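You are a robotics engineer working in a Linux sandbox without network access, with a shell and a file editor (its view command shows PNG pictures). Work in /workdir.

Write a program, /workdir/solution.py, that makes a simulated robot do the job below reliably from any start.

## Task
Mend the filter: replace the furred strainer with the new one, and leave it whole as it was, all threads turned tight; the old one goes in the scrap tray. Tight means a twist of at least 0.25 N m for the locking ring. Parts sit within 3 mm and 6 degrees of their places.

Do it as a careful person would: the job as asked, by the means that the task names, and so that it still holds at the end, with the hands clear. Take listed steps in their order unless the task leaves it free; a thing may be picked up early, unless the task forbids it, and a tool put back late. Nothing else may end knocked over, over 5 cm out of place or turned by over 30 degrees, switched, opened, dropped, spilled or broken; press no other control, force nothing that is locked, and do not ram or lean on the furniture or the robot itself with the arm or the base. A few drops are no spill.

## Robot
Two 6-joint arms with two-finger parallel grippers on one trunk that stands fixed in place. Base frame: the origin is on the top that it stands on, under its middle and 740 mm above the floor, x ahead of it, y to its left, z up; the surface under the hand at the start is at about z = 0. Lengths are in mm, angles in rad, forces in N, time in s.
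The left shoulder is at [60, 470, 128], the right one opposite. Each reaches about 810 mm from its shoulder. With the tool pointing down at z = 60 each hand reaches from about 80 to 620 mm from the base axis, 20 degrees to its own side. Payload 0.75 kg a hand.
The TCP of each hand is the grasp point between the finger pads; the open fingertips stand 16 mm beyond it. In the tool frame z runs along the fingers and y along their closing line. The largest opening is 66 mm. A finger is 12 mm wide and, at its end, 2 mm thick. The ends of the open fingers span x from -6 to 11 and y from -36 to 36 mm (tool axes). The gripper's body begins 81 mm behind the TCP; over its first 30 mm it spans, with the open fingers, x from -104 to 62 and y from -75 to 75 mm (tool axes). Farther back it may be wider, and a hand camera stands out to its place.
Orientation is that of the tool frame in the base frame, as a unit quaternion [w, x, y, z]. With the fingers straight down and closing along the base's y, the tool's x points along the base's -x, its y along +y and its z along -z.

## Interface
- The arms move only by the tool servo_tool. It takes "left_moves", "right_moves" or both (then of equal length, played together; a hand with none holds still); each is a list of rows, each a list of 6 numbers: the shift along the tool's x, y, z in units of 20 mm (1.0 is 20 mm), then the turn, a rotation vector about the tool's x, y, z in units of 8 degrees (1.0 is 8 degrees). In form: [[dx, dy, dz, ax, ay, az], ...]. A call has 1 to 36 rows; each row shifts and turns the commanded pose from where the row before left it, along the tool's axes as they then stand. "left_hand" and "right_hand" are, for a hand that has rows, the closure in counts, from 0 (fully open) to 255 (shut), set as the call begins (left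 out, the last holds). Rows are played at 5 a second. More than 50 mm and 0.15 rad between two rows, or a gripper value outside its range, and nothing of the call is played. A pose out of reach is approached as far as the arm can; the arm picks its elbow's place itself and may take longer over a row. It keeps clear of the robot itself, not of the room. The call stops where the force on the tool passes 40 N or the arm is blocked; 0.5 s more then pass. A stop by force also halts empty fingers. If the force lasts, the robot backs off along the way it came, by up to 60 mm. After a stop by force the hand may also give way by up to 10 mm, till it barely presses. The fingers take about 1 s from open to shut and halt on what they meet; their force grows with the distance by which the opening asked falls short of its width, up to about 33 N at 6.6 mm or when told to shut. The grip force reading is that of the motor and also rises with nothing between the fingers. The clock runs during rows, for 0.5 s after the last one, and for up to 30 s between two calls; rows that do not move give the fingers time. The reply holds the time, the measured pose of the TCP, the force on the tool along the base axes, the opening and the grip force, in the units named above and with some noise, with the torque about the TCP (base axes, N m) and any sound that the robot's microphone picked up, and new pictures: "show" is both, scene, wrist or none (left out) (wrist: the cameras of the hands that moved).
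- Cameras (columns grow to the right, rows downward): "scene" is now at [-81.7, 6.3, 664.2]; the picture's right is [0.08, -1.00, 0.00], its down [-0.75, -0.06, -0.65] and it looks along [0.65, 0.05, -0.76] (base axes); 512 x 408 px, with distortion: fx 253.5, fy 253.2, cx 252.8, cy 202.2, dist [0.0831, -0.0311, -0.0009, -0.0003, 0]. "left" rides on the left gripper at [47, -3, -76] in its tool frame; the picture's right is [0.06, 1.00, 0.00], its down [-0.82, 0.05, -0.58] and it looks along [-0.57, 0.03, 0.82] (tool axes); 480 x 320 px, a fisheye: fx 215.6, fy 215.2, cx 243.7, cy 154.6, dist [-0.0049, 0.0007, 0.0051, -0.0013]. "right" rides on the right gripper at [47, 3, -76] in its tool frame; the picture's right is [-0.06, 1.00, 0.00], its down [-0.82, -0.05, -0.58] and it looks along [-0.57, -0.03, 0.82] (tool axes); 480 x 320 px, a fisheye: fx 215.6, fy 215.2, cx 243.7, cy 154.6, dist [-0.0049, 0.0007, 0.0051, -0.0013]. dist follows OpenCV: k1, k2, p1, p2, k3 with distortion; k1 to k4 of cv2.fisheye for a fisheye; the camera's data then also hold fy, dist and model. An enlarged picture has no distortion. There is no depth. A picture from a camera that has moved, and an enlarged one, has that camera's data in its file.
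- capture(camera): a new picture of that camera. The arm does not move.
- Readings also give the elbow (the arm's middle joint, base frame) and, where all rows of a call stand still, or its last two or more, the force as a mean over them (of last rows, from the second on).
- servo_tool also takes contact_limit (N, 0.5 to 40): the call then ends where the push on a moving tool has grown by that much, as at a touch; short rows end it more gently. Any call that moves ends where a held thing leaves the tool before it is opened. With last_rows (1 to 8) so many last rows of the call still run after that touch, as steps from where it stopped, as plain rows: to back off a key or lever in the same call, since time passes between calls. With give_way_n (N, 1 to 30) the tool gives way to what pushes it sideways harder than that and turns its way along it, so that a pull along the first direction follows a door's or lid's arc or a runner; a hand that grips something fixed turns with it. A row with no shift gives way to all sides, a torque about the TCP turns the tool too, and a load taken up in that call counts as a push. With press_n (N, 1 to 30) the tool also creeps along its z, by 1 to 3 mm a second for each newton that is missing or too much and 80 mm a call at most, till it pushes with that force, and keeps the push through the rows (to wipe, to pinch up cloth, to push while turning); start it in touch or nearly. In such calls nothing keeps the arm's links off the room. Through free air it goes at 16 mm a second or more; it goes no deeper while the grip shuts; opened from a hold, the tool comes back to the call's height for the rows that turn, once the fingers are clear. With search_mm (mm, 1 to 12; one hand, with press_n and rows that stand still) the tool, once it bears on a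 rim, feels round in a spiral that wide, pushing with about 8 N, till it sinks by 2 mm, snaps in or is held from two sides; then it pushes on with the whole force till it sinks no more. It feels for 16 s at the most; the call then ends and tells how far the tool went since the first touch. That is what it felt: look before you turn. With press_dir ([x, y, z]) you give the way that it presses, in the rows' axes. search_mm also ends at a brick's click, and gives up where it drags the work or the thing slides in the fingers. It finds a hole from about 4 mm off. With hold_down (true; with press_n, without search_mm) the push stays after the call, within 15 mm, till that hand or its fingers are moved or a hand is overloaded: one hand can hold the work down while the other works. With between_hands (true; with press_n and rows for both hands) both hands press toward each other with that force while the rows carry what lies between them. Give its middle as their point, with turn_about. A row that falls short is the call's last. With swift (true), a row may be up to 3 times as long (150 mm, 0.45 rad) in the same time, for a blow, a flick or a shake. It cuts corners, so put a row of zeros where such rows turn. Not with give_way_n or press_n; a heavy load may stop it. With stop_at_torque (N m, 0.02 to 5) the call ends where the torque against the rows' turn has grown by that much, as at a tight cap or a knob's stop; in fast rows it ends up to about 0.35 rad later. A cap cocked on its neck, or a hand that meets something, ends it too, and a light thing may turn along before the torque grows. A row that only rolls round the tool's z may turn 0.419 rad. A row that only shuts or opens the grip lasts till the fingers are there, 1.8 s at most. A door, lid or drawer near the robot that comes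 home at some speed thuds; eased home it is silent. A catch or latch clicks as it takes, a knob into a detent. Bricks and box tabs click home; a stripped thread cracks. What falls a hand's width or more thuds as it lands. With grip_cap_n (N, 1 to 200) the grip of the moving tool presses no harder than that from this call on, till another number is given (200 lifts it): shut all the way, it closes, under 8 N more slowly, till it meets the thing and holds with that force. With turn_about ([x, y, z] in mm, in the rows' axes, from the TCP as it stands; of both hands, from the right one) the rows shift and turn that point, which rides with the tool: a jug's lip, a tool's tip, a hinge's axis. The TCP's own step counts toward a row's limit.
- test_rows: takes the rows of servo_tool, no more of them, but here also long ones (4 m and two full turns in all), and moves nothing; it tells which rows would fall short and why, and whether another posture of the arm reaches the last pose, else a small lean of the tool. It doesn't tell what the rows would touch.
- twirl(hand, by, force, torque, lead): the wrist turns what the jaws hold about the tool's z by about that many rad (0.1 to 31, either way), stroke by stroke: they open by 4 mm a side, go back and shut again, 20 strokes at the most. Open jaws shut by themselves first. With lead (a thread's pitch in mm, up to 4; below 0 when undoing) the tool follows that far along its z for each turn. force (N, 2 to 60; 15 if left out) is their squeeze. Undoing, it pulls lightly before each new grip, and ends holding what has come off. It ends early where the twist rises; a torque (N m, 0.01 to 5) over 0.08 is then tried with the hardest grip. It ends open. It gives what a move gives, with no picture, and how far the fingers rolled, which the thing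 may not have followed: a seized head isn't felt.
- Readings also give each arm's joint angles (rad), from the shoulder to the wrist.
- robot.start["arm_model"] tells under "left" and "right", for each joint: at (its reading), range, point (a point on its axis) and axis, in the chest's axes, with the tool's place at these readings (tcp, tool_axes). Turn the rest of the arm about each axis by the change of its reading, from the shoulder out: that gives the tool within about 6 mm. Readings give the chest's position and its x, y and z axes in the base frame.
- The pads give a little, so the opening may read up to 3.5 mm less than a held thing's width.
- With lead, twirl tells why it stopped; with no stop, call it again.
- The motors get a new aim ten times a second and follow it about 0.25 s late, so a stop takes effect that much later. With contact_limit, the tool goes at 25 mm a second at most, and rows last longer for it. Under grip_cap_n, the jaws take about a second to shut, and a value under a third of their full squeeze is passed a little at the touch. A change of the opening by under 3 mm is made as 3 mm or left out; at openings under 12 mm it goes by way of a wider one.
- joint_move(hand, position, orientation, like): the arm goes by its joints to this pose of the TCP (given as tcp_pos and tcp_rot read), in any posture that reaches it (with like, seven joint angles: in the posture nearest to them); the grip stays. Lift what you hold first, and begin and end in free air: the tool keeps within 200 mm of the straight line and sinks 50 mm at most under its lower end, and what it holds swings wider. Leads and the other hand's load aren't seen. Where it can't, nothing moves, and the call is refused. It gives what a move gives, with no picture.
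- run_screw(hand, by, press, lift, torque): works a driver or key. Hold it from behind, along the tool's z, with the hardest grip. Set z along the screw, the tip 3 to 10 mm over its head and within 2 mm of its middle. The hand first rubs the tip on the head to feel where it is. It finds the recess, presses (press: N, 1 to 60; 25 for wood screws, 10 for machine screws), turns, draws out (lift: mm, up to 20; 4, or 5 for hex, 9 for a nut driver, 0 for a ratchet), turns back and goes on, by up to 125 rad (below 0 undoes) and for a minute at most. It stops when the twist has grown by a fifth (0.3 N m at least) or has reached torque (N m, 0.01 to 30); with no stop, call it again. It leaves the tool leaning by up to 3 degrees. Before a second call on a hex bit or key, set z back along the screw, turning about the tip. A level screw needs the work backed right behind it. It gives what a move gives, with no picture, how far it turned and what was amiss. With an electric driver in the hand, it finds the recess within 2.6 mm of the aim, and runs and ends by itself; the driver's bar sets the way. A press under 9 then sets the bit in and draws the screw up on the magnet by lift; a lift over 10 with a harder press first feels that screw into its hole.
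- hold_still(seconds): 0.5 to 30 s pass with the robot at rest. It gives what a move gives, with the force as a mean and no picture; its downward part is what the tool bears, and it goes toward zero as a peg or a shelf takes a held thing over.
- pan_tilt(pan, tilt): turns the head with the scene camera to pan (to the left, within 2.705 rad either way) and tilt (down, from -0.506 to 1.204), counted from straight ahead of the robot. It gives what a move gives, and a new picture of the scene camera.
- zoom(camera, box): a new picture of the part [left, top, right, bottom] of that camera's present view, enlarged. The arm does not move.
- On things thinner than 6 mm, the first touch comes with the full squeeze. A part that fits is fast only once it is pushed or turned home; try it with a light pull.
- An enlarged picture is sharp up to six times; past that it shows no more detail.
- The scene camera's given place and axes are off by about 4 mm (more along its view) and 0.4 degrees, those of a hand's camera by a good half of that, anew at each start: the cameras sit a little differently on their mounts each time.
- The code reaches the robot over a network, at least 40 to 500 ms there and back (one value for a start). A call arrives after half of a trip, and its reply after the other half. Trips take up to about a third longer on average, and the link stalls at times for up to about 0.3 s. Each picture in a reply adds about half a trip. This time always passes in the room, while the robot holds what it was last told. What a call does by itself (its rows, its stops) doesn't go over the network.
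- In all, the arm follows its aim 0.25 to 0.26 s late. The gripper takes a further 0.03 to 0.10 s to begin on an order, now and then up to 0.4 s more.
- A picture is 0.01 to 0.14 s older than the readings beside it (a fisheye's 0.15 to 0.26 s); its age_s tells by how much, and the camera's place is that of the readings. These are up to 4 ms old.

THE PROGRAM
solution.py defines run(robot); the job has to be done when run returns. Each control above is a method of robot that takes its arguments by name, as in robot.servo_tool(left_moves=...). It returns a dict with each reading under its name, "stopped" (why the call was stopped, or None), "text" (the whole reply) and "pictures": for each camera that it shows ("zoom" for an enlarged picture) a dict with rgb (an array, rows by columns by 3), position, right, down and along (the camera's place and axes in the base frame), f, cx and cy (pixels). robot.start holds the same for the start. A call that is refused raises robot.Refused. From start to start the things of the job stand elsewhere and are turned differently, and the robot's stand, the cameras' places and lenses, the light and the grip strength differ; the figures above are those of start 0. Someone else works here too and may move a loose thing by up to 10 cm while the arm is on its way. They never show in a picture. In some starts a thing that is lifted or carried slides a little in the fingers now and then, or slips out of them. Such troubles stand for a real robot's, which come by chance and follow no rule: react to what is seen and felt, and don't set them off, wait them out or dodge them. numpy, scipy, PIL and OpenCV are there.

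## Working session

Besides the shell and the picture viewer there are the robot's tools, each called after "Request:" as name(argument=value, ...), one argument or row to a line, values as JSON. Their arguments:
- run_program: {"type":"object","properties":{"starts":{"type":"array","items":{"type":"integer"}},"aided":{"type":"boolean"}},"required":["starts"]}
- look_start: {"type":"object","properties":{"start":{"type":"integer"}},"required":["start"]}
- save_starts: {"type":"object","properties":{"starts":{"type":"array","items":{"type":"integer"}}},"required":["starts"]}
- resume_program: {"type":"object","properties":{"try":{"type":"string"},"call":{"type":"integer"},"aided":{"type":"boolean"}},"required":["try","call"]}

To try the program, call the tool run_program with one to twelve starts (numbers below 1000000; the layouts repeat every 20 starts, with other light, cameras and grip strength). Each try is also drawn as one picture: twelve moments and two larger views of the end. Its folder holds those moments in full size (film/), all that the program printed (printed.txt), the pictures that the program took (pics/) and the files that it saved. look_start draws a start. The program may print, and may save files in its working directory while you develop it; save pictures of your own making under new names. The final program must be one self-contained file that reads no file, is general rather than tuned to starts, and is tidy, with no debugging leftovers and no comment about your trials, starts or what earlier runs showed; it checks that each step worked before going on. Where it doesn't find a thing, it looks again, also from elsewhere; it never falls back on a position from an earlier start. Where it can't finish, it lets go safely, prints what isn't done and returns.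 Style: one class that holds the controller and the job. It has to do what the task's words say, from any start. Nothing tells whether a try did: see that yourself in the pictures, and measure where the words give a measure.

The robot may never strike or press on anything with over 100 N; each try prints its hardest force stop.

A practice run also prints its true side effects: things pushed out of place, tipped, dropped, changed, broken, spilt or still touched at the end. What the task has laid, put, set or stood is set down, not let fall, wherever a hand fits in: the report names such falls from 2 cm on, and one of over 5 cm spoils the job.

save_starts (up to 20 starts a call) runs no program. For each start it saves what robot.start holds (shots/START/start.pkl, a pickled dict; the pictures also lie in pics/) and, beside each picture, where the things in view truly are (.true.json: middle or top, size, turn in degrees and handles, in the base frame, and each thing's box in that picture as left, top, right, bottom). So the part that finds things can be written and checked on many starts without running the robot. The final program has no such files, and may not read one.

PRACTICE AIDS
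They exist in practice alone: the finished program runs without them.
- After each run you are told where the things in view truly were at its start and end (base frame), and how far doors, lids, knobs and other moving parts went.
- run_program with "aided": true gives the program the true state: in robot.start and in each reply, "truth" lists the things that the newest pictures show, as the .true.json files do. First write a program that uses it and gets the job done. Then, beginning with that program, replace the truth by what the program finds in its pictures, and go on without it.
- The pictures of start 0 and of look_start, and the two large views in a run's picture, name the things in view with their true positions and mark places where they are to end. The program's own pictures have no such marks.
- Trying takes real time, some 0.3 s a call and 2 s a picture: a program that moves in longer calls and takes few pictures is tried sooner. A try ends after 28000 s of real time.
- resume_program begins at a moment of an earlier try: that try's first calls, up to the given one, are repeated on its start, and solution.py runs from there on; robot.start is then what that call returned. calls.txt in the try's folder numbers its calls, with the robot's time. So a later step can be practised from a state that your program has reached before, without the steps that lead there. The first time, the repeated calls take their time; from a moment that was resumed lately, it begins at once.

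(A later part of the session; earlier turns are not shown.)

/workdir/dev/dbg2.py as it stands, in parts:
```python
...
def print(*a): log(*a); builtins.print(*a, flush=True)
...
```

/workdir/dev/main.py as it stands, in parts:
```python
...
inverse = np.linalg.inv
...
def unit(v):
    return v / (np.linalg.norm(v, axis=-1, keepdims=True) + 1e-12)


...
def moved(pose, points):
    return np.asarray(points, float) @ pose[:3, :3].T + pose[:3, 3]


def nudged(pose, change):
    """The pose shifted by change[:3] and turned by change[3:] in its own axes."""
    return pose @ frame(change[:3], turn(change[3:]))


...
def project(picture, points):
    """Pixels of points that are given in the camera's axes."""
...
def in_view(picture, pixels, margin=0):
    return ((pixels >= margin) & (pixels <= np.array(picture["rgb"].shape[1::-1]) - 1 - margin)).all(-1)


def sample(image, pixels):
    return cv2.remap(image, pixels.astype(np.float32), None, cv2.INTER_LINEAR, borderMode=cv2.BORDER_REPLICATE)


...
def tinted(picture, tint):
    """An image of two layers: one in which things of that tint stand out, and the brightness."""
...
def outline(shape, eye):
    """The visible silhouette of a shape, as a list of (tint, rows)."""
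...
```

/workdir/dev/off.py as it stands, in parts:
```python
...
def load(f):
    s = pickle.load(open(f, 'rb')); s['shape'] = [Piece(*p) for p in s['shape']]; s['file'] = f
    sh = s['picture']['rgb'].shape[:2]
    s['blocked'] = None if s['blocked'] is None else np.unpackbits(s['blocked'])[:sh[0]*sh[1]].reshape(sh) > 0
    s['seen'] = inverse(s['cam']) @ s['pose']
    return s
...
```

```bash
cd /workdir; sed -n 800,1200p dev/main.py; cat dev/dbg2.py; cat dev/build.sh
```

```text
        self.swing(hand, start, end)
        self.look(hand)
        self.settle(hand, self.ring_place(), 1.2, end)
        if abs(self.jaws(hand, True) - RING_WIDTH) > 2.5:
            raise RuntimeError("the fingers missed the ring")
        self.unsettle_head(1.0, 0.01)

    def leave_ring(self, hand, angle):
        self.swing(hand, angle, 0)
        self.go(hand, self.station(hand, self.head(100)))

    def measure_ring(self, hand):
        """The height at which the ring is seen."""
        self.look(hand)
        fit = self.sight(hand, [frame(self.head(self.ring_height))], RING, variances(0.7, 0.7, 4, 0.02, 0.02, 1e-3))
        self.debug_part("ring", fit.pose)  # DEBUG
        if fit.share < 0.4:
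            raise RuntimeError("the ring is not to be seen")
        return fit.pose[2, 3]

    def twist(self, hand):
        """The torque about the filter's axis that resists tightening."""
        lever = (self.pose(hand)[:3, 3] - self.head()) / 1000
        return self.reading[hand + "_moment"][2] + np.cross(lever, self.force(hand))[2]

    def unscrew(self):
        hand = self.nearest_hand(self.head())
        low, high = self.reach_for_ring(hand)
        angle, turns = 0.0, (RING_FREE - self.ring_height) / PITCH + 0.4
        for _ in range(int(np.ceil(turns * 2 * np.pi / (high - low)))):
            self.grip_ring(hand, angle, low)
            self.swing(hand, low, high, free=False)
            self.debug_stroke(hand)  # DEBUG
            self.jaws(hand, False)
            angle = high
        self.leave_ring(hand, angle)
        height = self.measure_ring(hand)
        if height < RING_FREE - 3:
            self.ring_height = max(height, RING_TIGHT)
            raise RuntimeError("the ring is still on its thread")

    def tighten(self):
        hand = self.nearest_hand(self.head())
        low, high = self.reach_for_ring(hand)
        angle, twists = 0.0, []
        for _ in range(int(5 * 2 * np.pi / (high - low))):
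            self.grip_ring(hand, angle, high)
            angle = self.tightening_stroke(hand, high, low, twists)
            self.debug_stroke(hand)  # DEBUG
            self.relax(hand)
            self.jaws(hand, False)
            if at_stop(twists):
                break
        self.unsettle_head(3.0, 0.1)
        self.leave_ring(hand, angle)
        if self.measure_ring(hand) > RING_TIGHT + 3:
            self.unscrew()
            raise RuntimeError("the ring does not go down its thread")
        if np.mean(excess(twists)[-2:]) < TWIST_ENOUGH:
            raise RuntimeError("the ring is not tight")
        self.tight = True

    def tightening_stroke(self, hand, angle, end, twists):
        """Turn the gripped ring, in ever smaller steps as it nears its stop. Returns the swing reached."""
        while angle > end + 1e-6 and not at_stop(twists):
            step = 0.05 if excess(twists)[-1] > 0.13 else 0.12 if self.ring_height < RING_TIGHT + 1.2 else 0.6
            step = min(step, angle - end)
            self.swing(hand, angle, angle - step, free=False)
            angle -= step
            twists.append(self.twist(hand))
            self.debug("twist", angle, self.ring_height, twists[-1], excess(twists)[-1], self.force(hand))  # DEBUG
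        return angle

    # ---- the parts ----

    def whereabouts(self, hand, name, search=0.0):
        """Look at a part and return where its foot is."""
        if name in self.stack:
            self.look(hand)
            return self.head(PARTS[name].seat)
        self.inspect(hand, name, search)
        return self.places[name]

    def take(self, hand, name, goal):
        """Grip a part, lift it clear and check that it came."""
        part, fitted = PARTS[name], name in self.stack
        foot = self.head(part.seat) if fitted else self.places[name]
        self.use(hand)
        self.guide[hand] = grip_frame(self.lean_for(hand, max(TRAVEL_HEIGHT, carrying_height(name) + part.grip), foot, goal))
        self.travel(hand, foot + UP * (part.top + 25) - 20 * np.r_[unit(self.outward(hand, foot)), 0])
        foot = self.whereabouts(hand, name, 25)
        self.go(hand, self.station(hand, foot + UP * (part.top + 18)))
        self.go(hand, self.station(hand, foot + UP * (part.grip + 8)), step=12)
        foot = self.whereabouts(hand, name)
        self.settle(hand, foot + UP * part.grip, 1.0)
        opening = self.jaws(hand, True)
        self.debug("take", name, opening, self.force(hand))  # DEBUG
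        if abs(opening - part.width) > 2:
            raise RuntimeError("the fingers missed the %s" % name)
        x, _, z = moved(inverse(self.pose(hand) @ self.guide[hand]), foot)
        self.guide[hand] = self.as_gripped[hand] = self.guide[hand] @ frame([x, 0, z])
        self.held[hand] = name
        self.places.pop(name, None)
        if fitted:
            self.stack.remove(name)
            self.unsettle_head(0.5, 0.005)
        for rise in (3, 7, 12):
            self.go(hand, self.station(hand, foot + UP * rise), free=False)
            self.debug("lift", rise, self.point(hand) - foot, self.force(hand))  # DEBUG
            if self.force(hand)[2] < -11:
                self.go(hand, self.station(hand, foot), free=False)
                self.release(hand)
                if fitted and name == "bowl":
                    self.stack.append(name)
                    self.ring_height = RING_FREE - 1.5
                raise RuntimeError("the %s is stuck" % name)
        self.go(hand, self.station(hand, np.r_[foot[:2], carrying_height(name)]), step=12)
        self.check_load(hand)

    def check_load(self, hand):
        name = self.held[hand]
        if abs(self.reading[hand + "_opening"] - PARTS[name].width) > 4:
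            raise RuntimeError("the %s has slipped out" % name)
        self.inspect_load(hand)

    def carry(self, hand, place):
        """Bring the held part over the place, checking just short of it that it still hangs clear."""
        height = carrying_height(self.held[hand])
        back = (self.point(hand) - place)[:2]
        for stop in [place[:2] + 75 * unit(back)] * int(np.linalg.norm(back) > 90) + [place[:2]]:
            self.travel(hand, np.r_[stop, height], height)
            self.check_load(hand)

    def let_go(self, hand):
        """Open the fingers round the standing part and draw them up past its top."""
        top, foot = PARTS[self.held[hand]].top, self.point(hand)
        self.release(hand)
        self.go(hand, self.station(hand, foot + UP * (top + 22)), step=12)
        return foot

    def set_down(self, hand, place):
        name = self.held[hand]
        self.carry(hand, place)
        self.go(hand, self.station(hand, place + UP * 45))
        self.check_load(hand)
        self.go(hand, self.station(hand, place + UP * 18), step=8)
        self.go(hand, self.station(hand, place + UP * 9), step=5)
        if self.lower(hand, place - UP * 12) > place[2] + 8:
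            raise RuntimeError("something is under the %s" % name)
        self.places[name] = self.let_go(hand)
        self.inspect(hand, name, 12)

    def put_away(self, hand):
        """Stand the held part on the table, or the old strainer in the scrap tray."""
        self.make_room(hand)
        if self.held[hand] != "old strainer":
            return self.set_down(hand, self.free_spot(hand))
        self.carry(hand, self.places["scrap tray"])
        tray = self.find("scene", SCRAP_TRAY)
        if tray is not None:
            self.places["scrap tray"] = np.r_[tray[:2, 3], 4]
        self.set_down(hand, self.places["scrap tray"])

    def remove(self, name):
        """Take a part off the filter, or from where it should not be, and put it away."""
        place = self.places.get(name, self.head())
        goal = self.places["scrap tray"] if name == "old strainer" else place
        hand = self.nearest_hand(place, goal)
        self.take(hand, name, goal)
        self.put_away(hand)

    def install(self, name):
        """Fetch a part and lower it onto the filter."""
        hand, part = self.nearest_hand(self.head(), self.places[name]), PARTS[name]
        self.take(hand, name, self.head())
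        outward = np.r_[unit(self.outward(hand, self.head())), 0]
        for shift in (0, 0, -1.5, 1.5):
            self.carry(hand, self.head())
            self.travel(hand, self.head(part.entry + 22), 0)
            self.look(hand)
            self.check_load(hand)
            seat = self.head(part.seat) + shift * outward
            self.go(hand, self.station(hand, np.r_[seat[:2], part.entry + 12]), step=6)
            self.settle(hand, np.r_[seat[:2], part.entry + 6], 1.0)
            if self.lower(hand, seat - UP * 8) < part.seat + 4:
                break
        else:
            raise RuntimeError("the %s does not go on" % name)
        self.let_go(hand)
        self.stack.append(name)
        self.unsettle_head(0.5, 0.005)
        self.look(hand)
        if not self.is_seated(hand, name, frame(self.head())):
            raise RuntimeError("the %s is not seated" % name)

    # ---- the job ----

    def take_stock(self):
        """Draw the hands back and find everything that is not in them."""
        for hand in sorted(HANDS, key=lambda hand: hand != self.active):
            self.withdraw(hand)
        self.active = None
        self.lens["scene"] = self.table = self.call("pan_tilt", pan=0.0, tilt=1.0)["pictures"]["scene"]
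        head = self.locate("filter", PLATE)
        self.belief[SLOT["head"]] = *head[:2, 3], np.arctan2(head[1, 0], head[0, 0])
        self.unsettle_head(7, 0.012)
        free = [name for name in PARTS if name not in self.held.values()]
        if self.ring_height == RING_FREE:
            seated = [name for name in free[::-1] if self.is_seated("scene", name, head)]
            self.stack = self.stack[:2] + ["bowl"] if "bowl" in seated else seated
        self.places = {"scrap tray": np.r_[self.locate("scrap tray", SCRAP_TRAY)[:2, 3], 4]}
        for name in free:
            if name not in self.stack:
                self.places[name] = np.r_[self.locate(name, self.shape(name))[:2, 3], 2]

    def is_scrapped(self):
        return "old strainer" in self.places and np.linalg.norm(self.places["old strainer"] - self.places["scrap tray"]) < 60

    def undone(self):
        """What is left of the job."""
        left = [] if self.is_scrapped() else ["put the old strainer in the scrap tray"]
        left += ["fit the " + name for i, name in enumerate(ORDER) if self.stack[:i + 1] != ORDER[:i + 1]]
        return left + ([] if self.tight else ["tighten the ring"])

    def work(self):
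        """Carry the job on from the state that it is in."""
        for hand in HANDS:
            if self.held[hand]:
                self.put_away(hand)
        while self.stack != ORDER[:len(self.stack)]:
            if self.ring_height < RING_FREE:
                self.unscrew()
            self.remove(self.stack[-1])
        if not self.is_scrapped():
            self.remove("old strainer")
        for name in ORDER[len(self.stack):]:
            self.install(name)
        if not self.tight:
            self.tighten()

    def give_up(self):
        """Set down what is held and take the hands clear."""
        for hand, action in product(HANDS, (self.withdraw, self.put_away, self.withdraw)):
            if self.held[hand] or action == self.withdraw:
                try:
                    action(hand)
                except (RuntimeError, self.robot.Refused) as trouble:
                    print("Trouble: %s." % trouble)
        print("Not done: %s." % (", ".join(self.undone()) or "the last check"))

    def run(self):
        for _ in range(ATTEMPTS):
            try:
                self.take_stock()
                if not self.undone():
                    return print("The filter is mended.")
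                self.work()
            except (RuntimeError, self.robot.Refused) as trouble:
                print("Trouble: %s." % trouble)
        self.give_up()


def run(robot):
    FilterChange(robot).run()

import pickle, os, time, traceback, builtins
np.set_printoptions(precision=2, suppress=True, linewidth=200)
TN = {'filter': 'inlet filter head', 'bowl': 'filter bowl', 'cap': 'centring cap', 'old strainer': 'furred strainer', 'ring': 'locking ring'}
LOG = open('log.txt', 'w')
def log(*a): builtins.print(*a, file=LOG, flush=True)
def print(*a): log(*a); builtins.print(*a, flush=True)
PKEYS = ('rgb', 'position', 'right', 'down', 'along', 'f', 'cx', 'cy', 'fy', 'dist', 'model')
class D(FilterChange):
    ncall = 0; npic = 0; ncheck = 0; truth = {}; skip_stock = False
    def debug(self, *a, picture=None):
        tag = ''
        if picture is not None:
            I = cv2.resize(picture['rgb'][:, :, ::-1], None, fx=1.5, fy=1.5, interpolation=cv2.INTER_CUBIC)
            for m, t, _ in sorted(picture.get('marks', []), key=lambda m: -m[2])[:1]:
                for q in t: cv2.circle(I, tuple(int(x) for x in (q * 1.5 + .25).round()), 2, (0, 255, 0), -1)
                for q in m: cv2.circle(I, tuple(int(x) for x in (q * 1.5 + .25).round()), 1, (0, 0, 255), -1)
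            os.makedirs('dbg', exist_ok=True); self.npic += 1
            tag = 'dbg/%03d_%d.jpg' % (self.ncall, self.npic); cv2.imwrite(tag, I, [1, 88])
        log('[%d]' % self.ncall, *[round(float(x), 2) if isinstance(x, (float, np.floating)) else x for x in a], tag)
    def debug_fit(self, camera, shape, fit, picture):
        k = [1, 1, 1, 57, 57, 57]
        self.debug('sight', camera, shape[0].tint, fit.change * k, np.sqrt(np.diag(fit.covariance)) * k, fit.share, 'n', len(picture.get('marks', [])), picture=picture)
    def sight(self, camera, guesses, shape, prior, *a, **k):
        keep = dict(camera=camera, pose=guesses[0], guesses=guesses, cam=self.camera(camera), shape=[tuple(p) for p in shape], prior=prior, a=a, k=k)
        r = super().sight(camera, guesses, shape, prior, *a, **k)
        pic = {x: v for x, v in self.lastzoom.items() if x in PKEYS}
        os.makedirs('sights', exist_ok=True)
        pickle.dump(dict(keep, picture=pic, result=tuple(r)[1:], truth=dict(self.truth), blocked=np.packbits(self.blocked(camera, pic, not k.get('is_load'))) if camera in HANDS else None), open('sights/%03d.pkl' % self.ncall, 'wb'))
        return r
    def inspect_load(self, hand):
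        g = self.guide[hand]; super().inspect_load(hand); d = gap(g, self.guide[hand])
        hold = moved(inverse(self.guide[hand]), GRIP_POINT); log('      hold', hold)
        if np.linalg.norm(d[:3]) > 6: print('[%d] load %s moved' % (self.ncall, self.held[hand]), d * [1, 1, 1, 57, 57, 57], 'hold', hold)
    def debug_head(self, hand):
        t = self.truth.get(TN['filter'])
        e = (self.head()[:2] - t['centre'][:2], round((np.degrees(self.belief[-1]) - t['yaw'] + 90) % 180 - 90, 1)) if t else ''
        log('      head', self.head()[:2], 'yaw %.1f' % np.degrees(self.belief[-1]), 'err', *e, 'off', self.belief[SLOT[hand]] * 1e3)
    def debug_part(self, name, pose):
        t = self.truth.get(TN.get(name, name)); e = ()
        if t:
            h = t['size'][2] / 2; e = ('err', moved(pose, UP * h) - t['centre'], 'true tilt', t['tilt'])
        log('      part', name, pose[:3, 3], 'tilt', np.degrees(pose[:2, 2]), *e)
    def debug_stroke(self, hand):
        t = self.truth.get(TN['ring']); u = self.truth.get(TN['filter'])
        log('[%d] stroke' % self.ncall, 'ring %.1f' % self.ring_height, 'p', self.point(hand) - self.ring_place(), 'F', self.force(hand), 'tw %.2f' % self.twist(hand), self.reading[hand + '_opening'],
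              *(('T ring', t['yaw'], t['foot_top_z'][0], 'head', u['centre'][:2], u['yaw']) if t and u else ()))
    def call(self, name, **k):
        r = super().call(name, **k); self.ncall += 1
        if name == 'zoom': self.lastzoom = r['pictures']['zoom']
        for t in r.get('truth') or []: self.truth[t['name']] = t
        if r.get('stopped'): print('[%d] STOPPED' % self.ncall, name, r['stopped'])
        extra = [l for l in r['text'].split('\n') if l and not l.startswith(('clock', 'left', 'right', 'chest', 'head pan', 'taken')) and 'f, cx and cy' not in l]
        if extra: print('[%d] TEXT' % self.ncall, name, str(extra)[:150])
        return r
    def checkpoint(self, label):
        name = 'c%d' % self.ncheck; self.ncheck += 1
        pickle.dump({k: v for k, v in self.__dict__.items() if k not in ('robot', 'lastzoom')}, open(name + '.pkl', 'wb'))
        log('CHECKPOINT', name, 'call', self.ncall, 'clock', self.reading.get('clock'), 'real %.0f' % (time.time() - T0), '=====', label)
        if LAST and label == LAST: raise SystemExit
    @classmethod
    def restore(cls, robot, path):
        s = cls.__new__(cls); s.__dict__.update(pickle.load(open('/workdir/runs/' + path + '.pkl', 'rb'))); s.robot = robot
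        s.skip_stock = True
        return s
    @classmethod
    def fresh(cls, robot):
        s = cls(robot); s.truth = {t['name']: t for t in robot.start.get('truth', [])}
        return s
    def take_stock(self):
        if self.skip_stock: self.skip_stock = False; return
        self.checkpoint('stock'); super().take_stock(); log('STOCK', self.stack, self.places, self.held)
    def unscrew(self): self.checkpoint('unscrew'); super().unscrew()
    def remove(self, name): self.checkpoint('remove ' + name); super().remove(name)
    def install(self, name): self.checkpoint('install ' + name); super().install(name)
    def tighten(self): self.checkpoint('tighten'); super().tighten()
    def tightening_stroke(self, hand, angle, end, twists):
        r = super().tightening_stroke(hand, angle, end, twists)
        if at_stop(twists): print('last twists', np.array(twists[-4:]), 'excess', excess(twists)[-2:])
        return r
T0 = time.time()
def run(robot):
    d = D.restore(robot, FROM) if FROM else D.fresh(robot)
    try: d.run()
    except SystemExit: pass
#!/bin/bash
# build.sh [RUN/cN|-] ["label of the checkpoint to stop at"]   dev build ;  build.sh final
cd /workdir
if [ "$1" = final ]; then grep -v '# DEBUG$' dev/main.py > solution.py; exit; fi
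F=None; [ -n "$1" ] && [ "$1" != - ] && F="'$1'"
{ cat dev/main.py; echo "FROM = $F; LAST = '$2'"; cat dev/dbg2.py; } > solution.py
```

```bash
cd /workdir; ls runs | tail -20; for s in 41 42 39 34; do echo == $s; grep ' twist ' runs/029_start$s/log.txt | tail -14 | cut -c1-80; done; cat dev/off.py; cat dev/t_sight.py
```

```text
027_start22
027_start23
027_start24
028_start10
028_start5
028_start7
029_start32
029_start34
029_start35
029_start36
029_start37
029_start38
029_start39
029_start40
029_start41
029_start42
029_start43
029_start44
030_start39
031_start39
== 41
[481] twist -0.9 45.27 0.12 0.03 [-3.5 -7.1  0.6] 
[494] twist 0.78 45.23 0.12 0.03 [ 6.   6.1 -2.3] 
[495] twist 0.66 45.19 0.08 -0.0 [ 5.5  7.4 -3.2] 
[496] twist 0.54 45.16 0.1 0.02 [ 6.7  7.6 -2. ] 
[497] twist 0.42 45.12 0.07 -0.01 [ 7.6  8.9 -3.2] 
[498] twist 0.3 45.08 0.1 0.01 [ 7.7  9.  -4.3] 
[499] twist 0.18 45.04 0.11 0.03 [ 6.3  8.1 -3.5] 
[500] twist 0.06 45.0 0.06 -0.02 [ 6.8  7.8 -3.5] 
[501] twist -0.06 45.0 0.09 0.01 [ 1.5 -0.4 -2. ] 
[502] twist -0.18 45.0 0.12 0.03 [ 0.1 -2.1  0.1] 
[503] twist -0.3 45.0 0.41 0.32 [ 0.  -3.   1.1] 
[504] twist -0.35 45.0 0.2 0.1 [ 1.5 -1.8  0.3] 
[505] twist -0.47 45.0 0.65 0.55 [ 0.2 -4.8  0.3] 
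[506] twist -0.52 45.0 0.79 0.69 [ 1.4 -3.4 -0.4] 
== 42
[467] twist -0.54 45.39 0.12 0.02 [-2.9  1.3 -1.7] 
[468] twist -0.66 45.35 0.11 0.01 [-2.9  0.8 -1.1] 
[469] twist -0.78 45.31 0.11 0.01 [-3.7  5.1  0.6] 
[470] twist -0.9 45.27 0.16 0.06 [-3.5  6.3  0.5] 
[476] twist 0.78 45.23 0.1 0.0 [ 1.8 -5.  -2.2] 
[477] twist 0.66 45.19 0.07 -0.03 [ 1.3 -6.8 -3.8] 
[478] twist 0.54 45.16 0.1 -0.0 [ 2.8 -8.4 -3. ] 
[479] twist 0.42 45.12 0.1 0.0 [ 4.  -8.3 -4. ] 
[480] twist 0.3 45.08 0.09 -0.0 [ 2.6 -4.8 -3.5] 
[481] twist 0.18 45.04 0.11 0.01 [ 2.5 -8.2 -3.7] 
[482] twist 0.06 45.0 0.21 0.11 [ 2.9 -7.2 -3.6] 
[483] twist -0.06 45.0 0.71 0.61 [-2.5  1.3  0.4] 
[484] twist -0.11 45.0 0.5 0.4 [-2.1  1.2  0. ] 
[485] twist -0.16 45.0 0.95 0.85 [-3.   1.6  0.3] 
== 39
[466] twist -0.3 45.46 0.07 -0.03 [-5.4  5.6  1.4] 
[467] twist -0.42 45.42 0.1 -0.0 [-6.1  5.3 -0.2] 
[468] twist -0.54 45.39 0.09 -0.01 [-3.3  1.8 -0.2] 
[469] twist -0.66 45.35 0.07 -0.03 [-5.   4.6 -0.1] 
[470] twist -0.78 45.31 0.07 -0.03 [-4.8  3.3 -0.3] 
[471] twist -0.9 45.27 0.09 -0.01 [-7.3  6.8  0.4] 
[477] twist 0.78 45.23 0.17 0.08 [ 1.4 -5.6  0.8] 
[478] twist 0.66 45.19 0.1 0.0 [ 0.5 -3.2  0.9] 
[479] twist 0.54 45.16 0.12 0.03 [ 0.5 -4.3 -1.1] 
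[480] twist 0.42 45.12 0.13 0.03 [ 0.9 -3.9 -1.2] 
[481] twist 0.3 45.08 0.15 0.05 [ 1.3 -3.6 -0.1] 
[482] twist 0.18 45.04 0.4 0.3 [ 1.3 -5.1  0.1] 
[483] twist 0.13 45.03 0.41 0.31 [ 0.8 -4.3  0.4] 
[484] twist 0.08 45.01 0.58 0.48 [ 2.1 -6.  -0.2] 
== 34
[466] twist -0.54 45.39 0.08 -0.02 [-2.4 -4.4  2.2] 
[467] twist -0.66 45.35 0.13 0.03 [-2.3 -3.8  0.9] 
[468] twist -0.78 45.31 0.13 0.03 [-3.3 -4.4  2. ] 
[469] twist -0.9 45.27 0.14 0.04 [-2.  -3.  -0.1] 
[475] twist 0.78 45.23 0.18 0.08 [ 4.5  3.9 -1.3] 
[476] twist 0.66 45.19 0.09 -0.01 [ 3.2  4.3 -2.9] 
[477] twist 0.54 45.16 0.09 -0.01 [ 4.5  5.1 -2.2] 
[478] twist 0.42 45.12 0.11 0.01 [ 5.1  5.8 -3.4] 
[479] twist 0.3 45.08 0.07 -0.03 [ 4.6  4.4 -2.5] 
[480] twist 0.18 45.04 0.36 0.26 [ 4.5  4.  -0.6] 
[481] twist 0.13 45.03 0.39 0.29 [ 3.7  3.3 -1. ] 
[482] twist 0.08 45.01 0.4 0.3 [2.6 3.7 0.2] 
[483] twist 0.03 45.0 0.51 0.41 [ 3.5  3.9 -0.9] 
[484] twist -0.02 45.0 0.58 0.48 [0.9 0.9 3.5] 
import sys, glob, pickle, os
sys.path.insert(0, '/workdir/dev')
from main import *
np.set_printoptions(precision=2, suppress=True, linewidth=200)
def load(f):
    s = pickle.load(open(f, 'rb')); s['shape'] = [Piece(*p) for p in s['shape']]; s['file'] = f
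    sh = s['picture']['rgb'].shape[:2]
    s['blocked'] = None if s['blocked'] is None else np.unpackbits(s['blocked'])[:sh[0]*sh[1]].reshape(sh) > 0
    s['seen'] = inverse(s['cam']) @ s['pose']
    return s
def draw(s, out):
    p = s['picture']; I = cv2.resize(p['rgb'][:, :, ::-1], None, fx=1.5, fy=1.5, interpolation=cv2.INTER_CUBIC)
    for m, t in p.get('marks', [])[-1:]:
        for q in t: cv2.circle(I, tuple(int(x) for x in (q * 1.5 + .25).round()), 2, (0, 255, 0), -1)
        for q in m: cv2.circle(I, tuple(int(x) for x in (q * 1.5 + .25).round()), 1, (0, 0, 255), -1)
    cv2.imwrite(out, I)
import sys; sys.path.insert(0,'/workdir/dev')
from off import *
class F(FilterChange):
    def __init__(s,d): s.d=d
    def camera(s,n): return s.d['cam']
    def enlarge(s,*a): return s.d['picture']
    def blocked(s,*a): return s.d['blocked']
    def debug_fit(s,*a): pass
rng=np.random.default_rng(0)
bad=n=0
for f in sorted(glob.glob('runs/025_start*/sights/*.pkl')):
    d=load(f)
    if d['camera']=='scene' or not d['a'] or not d['a'][0]: continue
    search=d['a'][0]; ref=nudged(d['pose'],d['result'][0])
    r=F(d).sight(d['camera'],[d['pose']],d['shape'],d['prior'],search)
    e=np.linalg.norm(r.pose[:2,3]-ref[:2,3]); n+=1
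    if e>1 or r.share<0.7: print(f[5:],d['shape'][0].tint,search,'old %.2f new %.2f'%(d['result'][2],r.share),'diff %.1f'%e)
    if np.isscalar(d['shape'][0].size):
        g=frame(np.r_[rng.uniform(-.8,.8,2)*search,0])@frame(np.r_[r.pose[:2,3],2])
        q=F(d).sight(d['camera'],[g],d['shape'],d['prior'],search)
        e=np.linalg.norm(q.pose[:2,3]-r.pose[:2,3])
        if e>2: print('   perturbed',f[5:],d['shape'][0].tint,'share %.2f/%.2f diff %.1f'%(q.share,r.share,e))
print(n)
```

```bash
cd /workdir; grep -n -A40 'CHECKPOINT c7' runs/029_start44/log.txt | grep -v 'lower\|TEXT' | cut -c1-170 | head -60
```

```text
243:CHECKPOINT c7 call 243 clock 363.3 real 642 ===== stock
244-[252] sight scene blue [ -1.64  -7.19 -14.45   0.42  -0.07   8.75] [0.21 0.61 1.03 0.26 0.28 0.16] 0.96 n 1 dbg/252_64.jpg
245-      part filter [317.22  51.5  -14.45] tilt [0.4  0.14] err [  2.46  -6.41 -14.95] true tilt 0
246-[253] sight scene white [-0.41 -0.03 -0.2  -0.26  0.12  0.  ] [0.42 0.8  1.45 0.48 0.31 0.06] 1.0 n 1 dbg/253_65.jpg
247-      part new strainer [317.87  51.32  43.35] tilt [0.11 0.1 ] err [  2.94  -5.61 -14.65] true tilt 0
248-[254] sight scene rust [ 0.   -0.07 -0.64 -0.05 -0.34  0.  ] [0.63 0.87 2.08 1.34 0.77 0.06] 0.59 n 1 dbg/254_66.jpg
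249-      part old strainer [317.68  51.69  42.91] tilt [ 0.54 -0.17] err [ 27.04 279.57  38.91] true tilt 0
250-[255] sight scene blue [0. 0. 0. 0. 0. 0.] [1.   1.   4.   1.71 1.71 0.06] 0.0 n 0 dbg/255_67.jpg
251-      part cap [318.11  51.82 113.55] tilt [0.4  0.14] err [150.16 -86.16 113.05] true tilt 0
252-[256] sight scene dark [-0.89 -0.19  5.    0.88  0.76  0.  ] [0.42 0.86 1.97 1.   0.86 0.06] 0.1 n 1 dbg/256_68.jpg
253-      part bowl [318.27  51.01  44.55] tilt [0.71 1.27] err [121.88  57.1   44.53] true tilt 0
254-[258] sight scene red [ -6.5   -5.84 -14.06   0.08  -0.31   4.37] [0.51 0.6  1.28 0.33 0.34 0.18] 0.74 n 1 dbg/258_69.jpg
255-      part scrap tray [ 296.03 -226.33  -14.06] tilt [ 0.1  -0.31] err [  4.05  -8.4  -14.56] true tilt 0
256-[260] sight scene dark [ 0.28 -0.25 -0.82  0.33 -0.16  0.01] [1.6  0.15 3.62 0.15 0.25 1.59] 0.94 n 1 dbg/260_70.jpg
257-      part bowl [192.28 -10.25  -0.82] tilt [-0.16 -0.33] err [-4.86 -5.54 -0.82] true tilt 0
258-[262] sight scene blue [-0.17 -0.21 -0.07  0.01  0.   -1.02] [1.54 0.79 3.9  0.39 0.39 2.7 ] 1.0 n 1 dbg/262_71.jpg
259-      part cap [163.83 129.79  -0.07] tilt [ 0.   -0.01] err [-4.17 -8.21 -0.57] true tilt 0
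260-STOCK ['new strainer', 'old strainer'] {'scrap tray': array([ 296.03, -226.33,    4.  ]), 'bowl': array([192.28, -10.25,   2.  ]), 'cap': array([163.83, 129.79,   2. 
261-CHECKPOINT c8 call 262 clock 373.9 real 662 ===== remove old strainer
262-[264] sight right blue [ 8.56 -6.4  -1.37  0.1   0.01  0.04] [0.11 0.15 0.28 0.15 0.12 0.16] 0.96 n 1 dbg/264_72.jpg
263-[264]   surprise 3.44 
264-      head [318.38  62.5 ] yaw 123.4 err [3.38 4.5 ] 0.4 off [ -0.34 -22.54  16.38  51.62 -57.9    1.95]
265-[267] sight right blue [ 0.4   0.3   0.87 -0.1  -0.05  0.14] [0.11 0.14 0.22 0.15 0.13 0.13] 0.91 n 1 dbg/267_73.jpg
266-[267]   surprise 1.08 
267-      head [318.38  62.28] yaw 123.5 err [3.38 4.28] 0.5 off [ -1.36 -20.59  15.26  51.67 -56.8    2.21]
268-[268] settle 1 [-0.96 -0.02 -0.37] 
269-[269] take old strainer 28.7 [-1.  -4.8  0.8] 
270-[270] lift 3 [-0.06  0.78 -0.11] [1.8 4.8 4.7] 
271-[271] lift 7 [-0.27 -0.29  1.91] [-0.5 -0.6  0. ] 
272-[272] lift 12 [0.23 0.85 7.05] [-2.6 -4.4 -2.5] 
273-[274] sight right rust [ 0.31 -0.29  2.05 -0.23  0.15 -0.  ] [0.55 0.2  0.7  0.46 1.3  0.06] 0.68 n 15 dbg/274_74.jpg
274-      part old strainer [318.77  61.91 109.59] tilt [0.28 1.51] err [ 27.96 290.94 105.57] true tilt 0
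275-      hold [ 0.33  0.09 48.58]
276-[276] sight right rust [ 0.6  -0.3   1.3  -0.26 -0.29 -0.  ] [0.82 0.2  1.52 0.46 1.63 0.06] 0.88 n 14 dbg/276_75.jpg
277-      part old strainer [ 301.33 -150.5   124.71] tilt [-0.67 -1.25] err [  9.88  76.65 120.7 ] true tilt 0
278-      hold [ 0.42  0.07 49.32]
279-[278] sight right rust [-0.98  0.    0.83 -0.04  1.13 -0.  ] [1.1  0.66 1.81 0.91 1.83 0.06] 0.29 n 15 dbg/278_76.jpg
280-      part old strainer [ 296.7  -223.35  121.7 ] tilt [ 0.05 -0.68] err [  5.73   4.19 117.7 ] true tilt 0
281-      hold [ 0.42  0.07 49.32]
282-[280] sight scene red [  6.16  -6.37 -14.22   0.29   0.01   6.  ] [0.64 0.49 1.33 0.34 0.33 0.17] 0.69 n 1 dbg/280_77.jpg
283-[282] sight right rust [-5.75  0.45 -2.31  0.24  5.22  0.  ] [1.1  0.39 2.49 0.57 1.79 0.06] 0.31 n 14 dbg/282_78.jpg
```

```bash
cd /workdir; cat > dev/t_col.py <<'EOF'
import sys; sys.path.insert(0,'/workdir/dev')
from off import *
import collections
res=collections.defaultdict(list)
for f in sorted(glob.glob('runs/02[5789]_start*/sights/*.pkl')):
    d=load(f)
    t=d['shape'][0].tint
    if t not in('rust','white'): continue
    if 'start44' in f and int(f[-7:-4])>250: continue
    ch,_,share=d['result'][:3]
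    if share<0.6: continue
    pose=inverse(d['cam'])@nudged(d['pose'],ch); p=d['picture']
    rows=outline(d['shape'],inverse(pose)[:3,3])[0][1]
    at=project(p,moved(pose,rows[:,0])); out=project(p,moved(pose,rows[:,0]+.1*rows[:,2]))
    px=at-4*unit(out-at); ok=in_view(p,px,4)
    if d['blocked'] is not None: ok[ok]=~d['blocked'][px[ok,1].astype(int),px[ok,0].astype(int)]
    if ok.sum()<5: continue
    v=sample(tinted(p,'rust'),px[ok][None])[0,:,0]
    res[t,d['camera']=='scene',f.split('/')[1]].append(np.percentile(v,[10,50,90]))
for k in sorted(res): 
    a=np.array(res[k]); print(k,len(a),a.min(0),a.max(0))
EOF
python3 dev/t_col.py
```

```text
('rust', False, '025_start1') 2 [0.62 0.66 0.69] [0.63 0.7  0.7 ]
('rust', False, '025_start10') 2 [0.57 0.7  0.7 ] [0.65 0.7  0.7 ]
('rust', False, '025_start11') 2 [0.59 0.64 0.69] [0.6  0.67 0.7 ]
('rust', False, '025_start13') 2 [0.59 0.7  0.7 ] [0.64 0.7  0.7 ]
('rust', False, '025_start2') 2 [0.59 0.68 0.7 ] [0.63 0.7  0.7 ]
('rust', False, '025_start3') 2 [0.44 0.56 0.66] [0.45 0.62 0.68]
('rust', False, '025_start4') 2 [0.51 0.63 0.69] [0.58 0.64 0.69]
('rust', False, '025_start8') 2 [0.64 0.69 0.7 ] [0.64 0.7  0.7 ]
('rust', False, '025_start9') 2 [0.55 0.62 0.65] [0.58 0.67 0.69]
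('rust', False, '028_start10') 6 [0.38 0.62 0.7 ] [0.62 0.69 0.7 ]
('rust', False, '028_start5') 6 [0.45 0.57 0.66] [0.55 0.63 0.68]
('rust', False, '028_start7') 6 [0.   0.11 0.51] [0.37 0.57 0.7 ]
('rust', False, '029_start32') 6 [0.51 0.58 0.68] [0.57 0.66 0.7 ]
('rust', False, '029_start34') 6 [0.51 0.61 0.7 ] [0.68 0.7  0.7 ]
('rust', False, '029_start35') 6 [0.41 0.55 0.62] [0.55 0.6  0.65]
('rust', False, '029_start36') 6 [0.43 0.56 0.66] [0.56 0.64 0.7 ]
('rust', False, '029_start37') 6 [0.11 0.45 0.52] [0.5  0.59 0.64]
('rust', False, '029_start38') 6 [0.49 0.59 0.7 ] [0.6  0.69 0.7 ]
('rust', False, '029_start39') 6 [0.54 0.62 0.7 ] [0.62 0.68 0.7 ]
('rust', False, '029_start40') 6 [0.44 0.57 0.66] [0.55 0.64 0.69]
('rust', False, '029_start41') 7 [0.44 0.6  0.68] [0.61 0.69 0.7 ]
('rust', False, '029_start42') 6 [0.52 0.59 0.7 ] [0.59 0.67 0.7 ]
('rust', False, '029_start43') 6 [0.57 0.64 0.7 ] [0.64 0.7  0.7 ]
('rust', False, '029_start44') 6 [0.54 0.58 0.69] [0.59 0.68 0.7 ]
('rust', True, '025_start10') 2 [0.62 0.7  0.7 ] [0.62 0.7  0.7 ]
('rust', True, '025_start9') 1 [0.53 0.63 0.65] [0.53 0.63 0.65]
('rust', True, '028_start10') 1 [0.5 0.7 0.7] [0.5 0.7 0.7]
('rust', True, '028_start5') 1 [0.47 0.66 0.7 ] [0.47 0.66 0.7 ]
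('rust', True, '028_start7') 1 [0.37 0.67 0.69] [0.37 0.67 0.69]
('rust', True, '029_start32') 1 [0.48 0.65 0.69] [0.48 0.65 0.69]
('rust', True, '029_start34') 1 [0.38 0.62 0.65] [0.38 0.62 0.65]
('rust', True, '029_start35') 1 [0.48 0.62 0.66] [0.48 0.62 0.66]
('rust', True, '029_start36') 1 [0.4  0.62 0.67] [0.4  0.62 0.67]
('rust', True, '029_start37') 1 [0.45 0.58 0.66] [0.45 0.58 0.66]
('rust', True, '029_start38') 1 [0.47 0.65 0.68] [0.47 0.65 0.68]
('rust', True, '029_start39') 1 [0.49 0.67 0.7 ] [0.49 0.67 0.7 ]
('rust', True, '029_start40') 1 [0.49 0.63 0.68] [0.49 0.63 0.68]
('rust', True, '029_start42') 1 [0.47 0.64 0.68] [0.47 0.64 0.68]
('rust', True, '029_start43') 1 [0.56 0.7  0.7 ] [0.56 0.7  0.7 ]
('white', False, '025_start1') 4 [0.1  0.11 0.13] [0.11 0.14 0.18]
('white', False, '025_start10') 4 [0.04 0.06 0.07] [0.05 0.1  0.13]
('white', False, '025_start11') 4 [0.09 0.1  0.11] [0.11 0.12 0.15]
('white', False, '025_start13') 4 [0.08 0.09 0.11] [0.09 0.12 0.17]
('white', False, '025_start2') 4 [0.08 0.09 0.11] [0.1  0.12 0.16]
('white', False, '025_start3') 4 [0.05 0.07 0.08] [0.08 0.1  0.12]
('white', False, '025_start4') 4 [0.03 0.04 0.06] [0.05 0.07 0.09]
('white', False, '025_start8') 4 [0.07 0.09 0.1 ] [0.09 0.12 0.14]
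('white', False, '025_start9') 4 [0.04 0.06 0.08] [0.07 0.09 0.12]
('white', False, '027_start10') 20 [0.04 0.05 0.08] [0.06 0.1  0.14]
('white', False, '027_start14') 20 [0.08 0.1  0.11] [0.11 0.14 0.21]
('white', False, '027_start15') 20 [0.05 0.06 0.09] [0.09 0.11 0.14]
('white', False, '027_start16') 20 [0.04 0.06 0.09] [0.09 0.1  0.13]
('white', False, '027_start17') 20 [0.08 0.1  0.13] [0.13 0.15 0.17]
('white', False, '027_start18') 20 [0.05 0.08 0.09] [0.09 0.1  0.13]
('white', False, '027_start19') 20 [0.06 0.08 0.09] [0.08 0.1  0.17]
('white', False, '027_start20') 20 [0.06 0.08 0.09] [0.09 0.11 0.13]
('white', False, '027_start21') 20 [0.06 0.07 0.1 ] [0.1  0.12 0.16]
('white', False, '027_start22') 20 [0.03 0.05 0.08] [0.08 0.09 0.13]
('white', False, '027_start23') 20 [0.09 0.1  0.14] [0.12 0.15 0.23]
('white', False, '027_start24') 20 [0.04 0.05 0.08] [0.08 0.1  0.13]
('white', False, '028_start10') 7 [0.02 0.05 0.06] [0.05 0.11 0.17]
('white', False, '028_start5') 11 [0.06 0.08 0.09] [0.09 0.1  0.12]
('white', False, '028_start7') 7 [0.04 0.09 0.1 ] [0.09 0.13 0.19]
('white', False, '029_start32') 7 [0.   0.04 0.07] [0.07 0.1  0.27]
('white', False, '029_start34') 7 [0.09 0.1  0.1 ] [0.1  0.12 0.14]
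('white', False, '029_start35') 7 [0.08 0.1  0.12] [0.1  0.13 0.16]
('white', False, '029_start36') 7 [0.04 0.05 0.07] [0.07 0.08 0.09]
('white', False, '029_start37') 7 [0.02 0.03 0.08] [0.07 0.07 0.1 ]
('white', False, '029_start38') 7 [0.07 0.08 0.09] [0.09 0.1  0.12]
('white', False, '029_start39') 7 [0.11 0.12 0.13] [0.12 0.15 0.18]
('white', False, '029_start40') 7 [0.04 0.05 0.06] [0.07 0.08 0.1 ]
('white', False, '029_start41') 7 [0.   0.   0.11] [0.1  0.16 0.21]
('white', False, '029_start42') 7 [0.07 0.08 0.09] [0.08 0.1  0.12]
('white', False, '029_start43') 7 [0.08 0.1  0.12] [0.1  0.2  0.24]
('white', False, '029_start44') 7 [0.   0.05 0.12] [0.11 0.12 0.43]
('white', True, '025_start1') 1 [0.09 0.1  0.14] [0.09 0.1  0.14]
('white', True, '025_start10') 1 [0.12 0.13 0.2 ] [0.12 0.13 0.2 ]
('white', True, '025_start11') 1 [0.01 0.03 0.06] [0.01 0.03 0.06]
('white', True, '025_start12') 1 [0.05 0.06 0.08] [0.05 0.06 0.08]
('white', True, '025_start13') 1 [0.07 0.08 0.12] [0.07 0.08 0.12]
('white', True, '025_start2') 1 [0.1  0.12 0.15] [0.1  0.12 0.15]
('white', True, '025_start3') 3 [0.1  0.12 0.14] [0.1  0.12 0.15]
('white', True, '025_start4') 1 [0.   0.   0.01] [0.   0.   0.01]
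('white', True, '025_start5') 1 [0.07 0.09 0.1 ] [0.07 0.09 0.1 ]
('white', True, '025_start7') 1 [0.09 0.1  0.13] [0.09 0.1  0.13]
('white', True, '025_start8') 1 [0.09 0.1  0.13] [0.09 0.1  0.13]
('white', True, '025_start9') 1 [0.1  0.1  0.14] [0.1  0.1  0.14]
('white', True, '027_start10') 1 [0.12 0.13 0.2 ] [0.12 0.13 0.2 ]
('white', True, '027_start14') 1 [0.09 0.1  0.11] [0.09 0.1  0.11]
('white', True, '027_start15') 1 [0.11 0.12 0.15] [0.11 0.12 0.15]
('white', True, '027_start16') 1 [0.08 0.09 0.11] [0.08 0.09 0.11]
('white', True, '027_start17') 1 [0.1  0.11 0.13] [0.1  0.11 0.13]
('white', True, '027_start18') 1 [0.09 0.1  0.12] [0.09 0.1  0.12]
('white', True, '027_start19') 1 [0.12 0.12 0.17] [0.12 0.12 0.17]
('white', True, '027_start20') 1 [0.11 0.11 0.14] [0.11 0.11 0.14]
('white', True, '027_start21') 1 [0.09 0.09 0.11] [0.09 0.09 0.11]
('white', True, '027_start22') 1 [0.08 0.09 0.1 ] [0.08 0.09 0.1 ]
('white', True, '027_start23') 1 [0.07 0.08 0.1 ] [0.07 0.08 0.1 ]
('white', True, '027_start24') 1 [0.05 0.06 0.08] [0.05 0.06 0.08]
('white', True, '028_start10') 1 [0.12 0.12 0.18] [0.12 0.12 0.18]
('white', True, '028_start5') 1 [0.08 0.09 0.1 ] [0.08 0.09 0.1 ]
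('white', True, '028_start7') 1 [0.09 0.1  0.12] [0.09 0.1  0.12]
('white', True, '029_start32') 1 [0.09 0.1  0.14] [0.09 0.1  0.14]
('white', True, '029_start34') 1 [0.07 0.08 0.1 ] [0.07 0.08 0.1 ]
('white', True, '029_start35') 1 [0.08 0.09 0.11] [0.08 0.09 0.11]
('white', True, '029_start36') 1 [0.04 0.04 0.06] [0.04 0.04 0.06]
('white', True, '029_start37') 1 [0.07 0.08 0.1 ] [0.07 0.08 0.1 ]
('white', True, '029_start38') 1 [0.11 0.11 0.13] [0.11 0.11 0.13]
('white', True, '029_start39') 2 [0.09 0.1  0.13] [0.09 0.1  0.13]
('white', True, '029_start40') 1 [0.08 0.09 0.1 ] [0.08 0.09 0.1 ]
('white', True, '029_start41') 1 [0.09 0.1  0.16] [0.09 0.1  0.16]
('white', True, '029_start42') 1 [0.09 0.09 0.11] [0.09 0.09 0.11]
('white', True, '029_start43') 1 [0.11 0.13 0.2 ] [0.11 0.13 0.2 ]
('white', True, '029_start44') 1 [0.1  0.1  0.13] [0.1  0.1  0.13]
```

```bash
cd /workdir; sed -n 215,243p runs/029_start44/log.txt | cut -c1-190; sed -n 232,246p runs/029_start44/calls.txt | cut -c1-200; ls runs/029_start44; cat runs/029_start44/printed.txt | grep -v TEXT | head
```

```text
      hold [ 1.67  0.06 48.04]
[220] sight left white [-0.12 -0.1   1.75 -0.18  0.58  0.  ] [0.37 0.28 0.6  0.51 1.15 0.06] 0.94 n 15 dbg/220_57.jpg
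      part new strainer [316.76  62.53 117.47] tilt [ 1.72 -2.68] err [2.93 3.71 0.41] true tilt 2
      hold [-0.89 -0.05 48.86]
[222] sight left blue [ 0.94 -0.23 -1.5  -0.01 -0.18  0.13] [0.26 0.11 0.38 0.11 0.14 0.2 ] 0.92 n 1 dbg/222_58.jpg
[222]   surprise 1.44 
      head [317.27  62.08] yaw 123.6 err [2.27 4.08] 0.6 off [ 13.87  -5.25  -3.16 -55.92  -0.21 -12.51]
[223] sight left white [-0.08 -0.2   1.86 -0.28  0.22  0.  ] [0.34 0.26 0.62 0.48 1.14 0.06] 0.88 n 15 dbg/223_59.jpg
      part new strainer [317.64  64.21  88.06] tilt [ 0.1  -0.66] err [2.71 3.76 2.06] true tilt 0
      hold [-0.63 -0.05 48.75]
[226] settle 2 [-0.85  0.    1.02] 
[227] lower 73.48 [ 0.25  0.77 -1.83] [ 3.3 -4.6 -0.1] 
[228] lower 70.98 [ 0.07 -1.37  0.88] [ 3.  -4.4  0. ] 
[229] lower 68.48 [ 0.46 -0.16  0.53] [ 0.9 -1.5  2.4] 
[230] lower 65.98 [-0.14 -0.52 -0.11] [ 1.6 -1.6  1.9] 
[231] lower 63.48 [ 0.09 -0.69 -1.24] [ 0.3 -1.3  1.8] 
[232] lower 60.98 [-0.1  -0.65  0.25] [ 1.8 -3.1 -0.7] 
[233] lower 58.48 [ 1.09 -1.84  1.6 ] [-0.6  0.6  6. ] 
[237] sight left blue [-1.67  0.41  3.15 -0.01  0.39 -0.06] [0.27 0.11 0.36 0.08 0.15 0.2 ] 0.93 n 1 dbg/237_60.jpg
[237]   surprise 5.76 
      head [317.12  62.1 ] yaw 123.6 err [2.12 4.1 ] 0.6 off [ 13.21  -1.43   0.01 -55.68  -0.28 -12.27]
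[238] sight left white [ 0.03 -0.01 -1.12 -0.06 -0.06  0.  ] [0.22 0.26 0.8  0.5  0.37 0.06] 0.96 n 1 dbg/238_61.jpg
      part new strainer [317.15  62.09  56.88] tilt [-0.06  0.06] err [ 2.1   5.13 -1.12] true tilt 0
CHECKPOINT c6 call 238 clock 356.3 real 635 ===== install cap
[240] sight left blue [12.04  0.32 -5.63  0.02 -0.02  0.  ] [0.21 0.56 0.64 0.56 0.54 0.06] 1.0 n 2 dbg/240_62.jpg
      part cap [121.64 158.66  -3.63] tilt [-0.02 -0.02] err [-46.36  20.65  -4.13] true tilt 0
[243] sight left blue [0. 0. 0. 0. 0. 0.] [15.   15.    4.    0.57  0.57  0.06] 0.0 n 0 dbg/243_63.jpg
Trouble: the cap is not where it was.
CHECKPOINT c7 call 243 clock 363.3 real 642 ===== stock
232 351.9 s servo_tool
233 352.7 s servo_tool
234 353.4 s servo_tool
235 354.7 s servo_tool
236 356.3 s servo_tool
237 356.4 s zoom
238 356.5 s zoom
239 361.2 s servo_tool
240 361.3 s zoom
241 362.3 s servo_tool
242 363.3 s servo_tool
243 363.4 s zoom
244 364.2 s servo_tool
245 365.0 s servo_tool
246 370.4 s servo_tool
c0.pkl
c1.pkl
c10.pkl
c11.pkl
c12.pkl
c13.pkl
c14.pkl
c15.pkl
c16.pkl
c2.pkl
c3.pkl
c4.pkl
c5.pkl
c6.pkl
c7.pkl
c8.pkl
c9.pkl
calls.txt
dbg
film
film.png
log.txt
pics
printed.txt
sights
solution.py
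Trouble: the cap is not where it was.
Trouble: the old strainer is not where it was.
Trouble: the old strainer is not to be seen.
Trouble: the old strainer is not to be seen.
Trouble: the old strainer is not to be seen.
Trouble: the old strainer is not to be seen.
Trouble: the old strainer is not to be seen.
Trouble: the old strainer is not to be seen.
Trouble: the old strainer is not to be seen.
Trouble: the old strainer is not to be seen.
```

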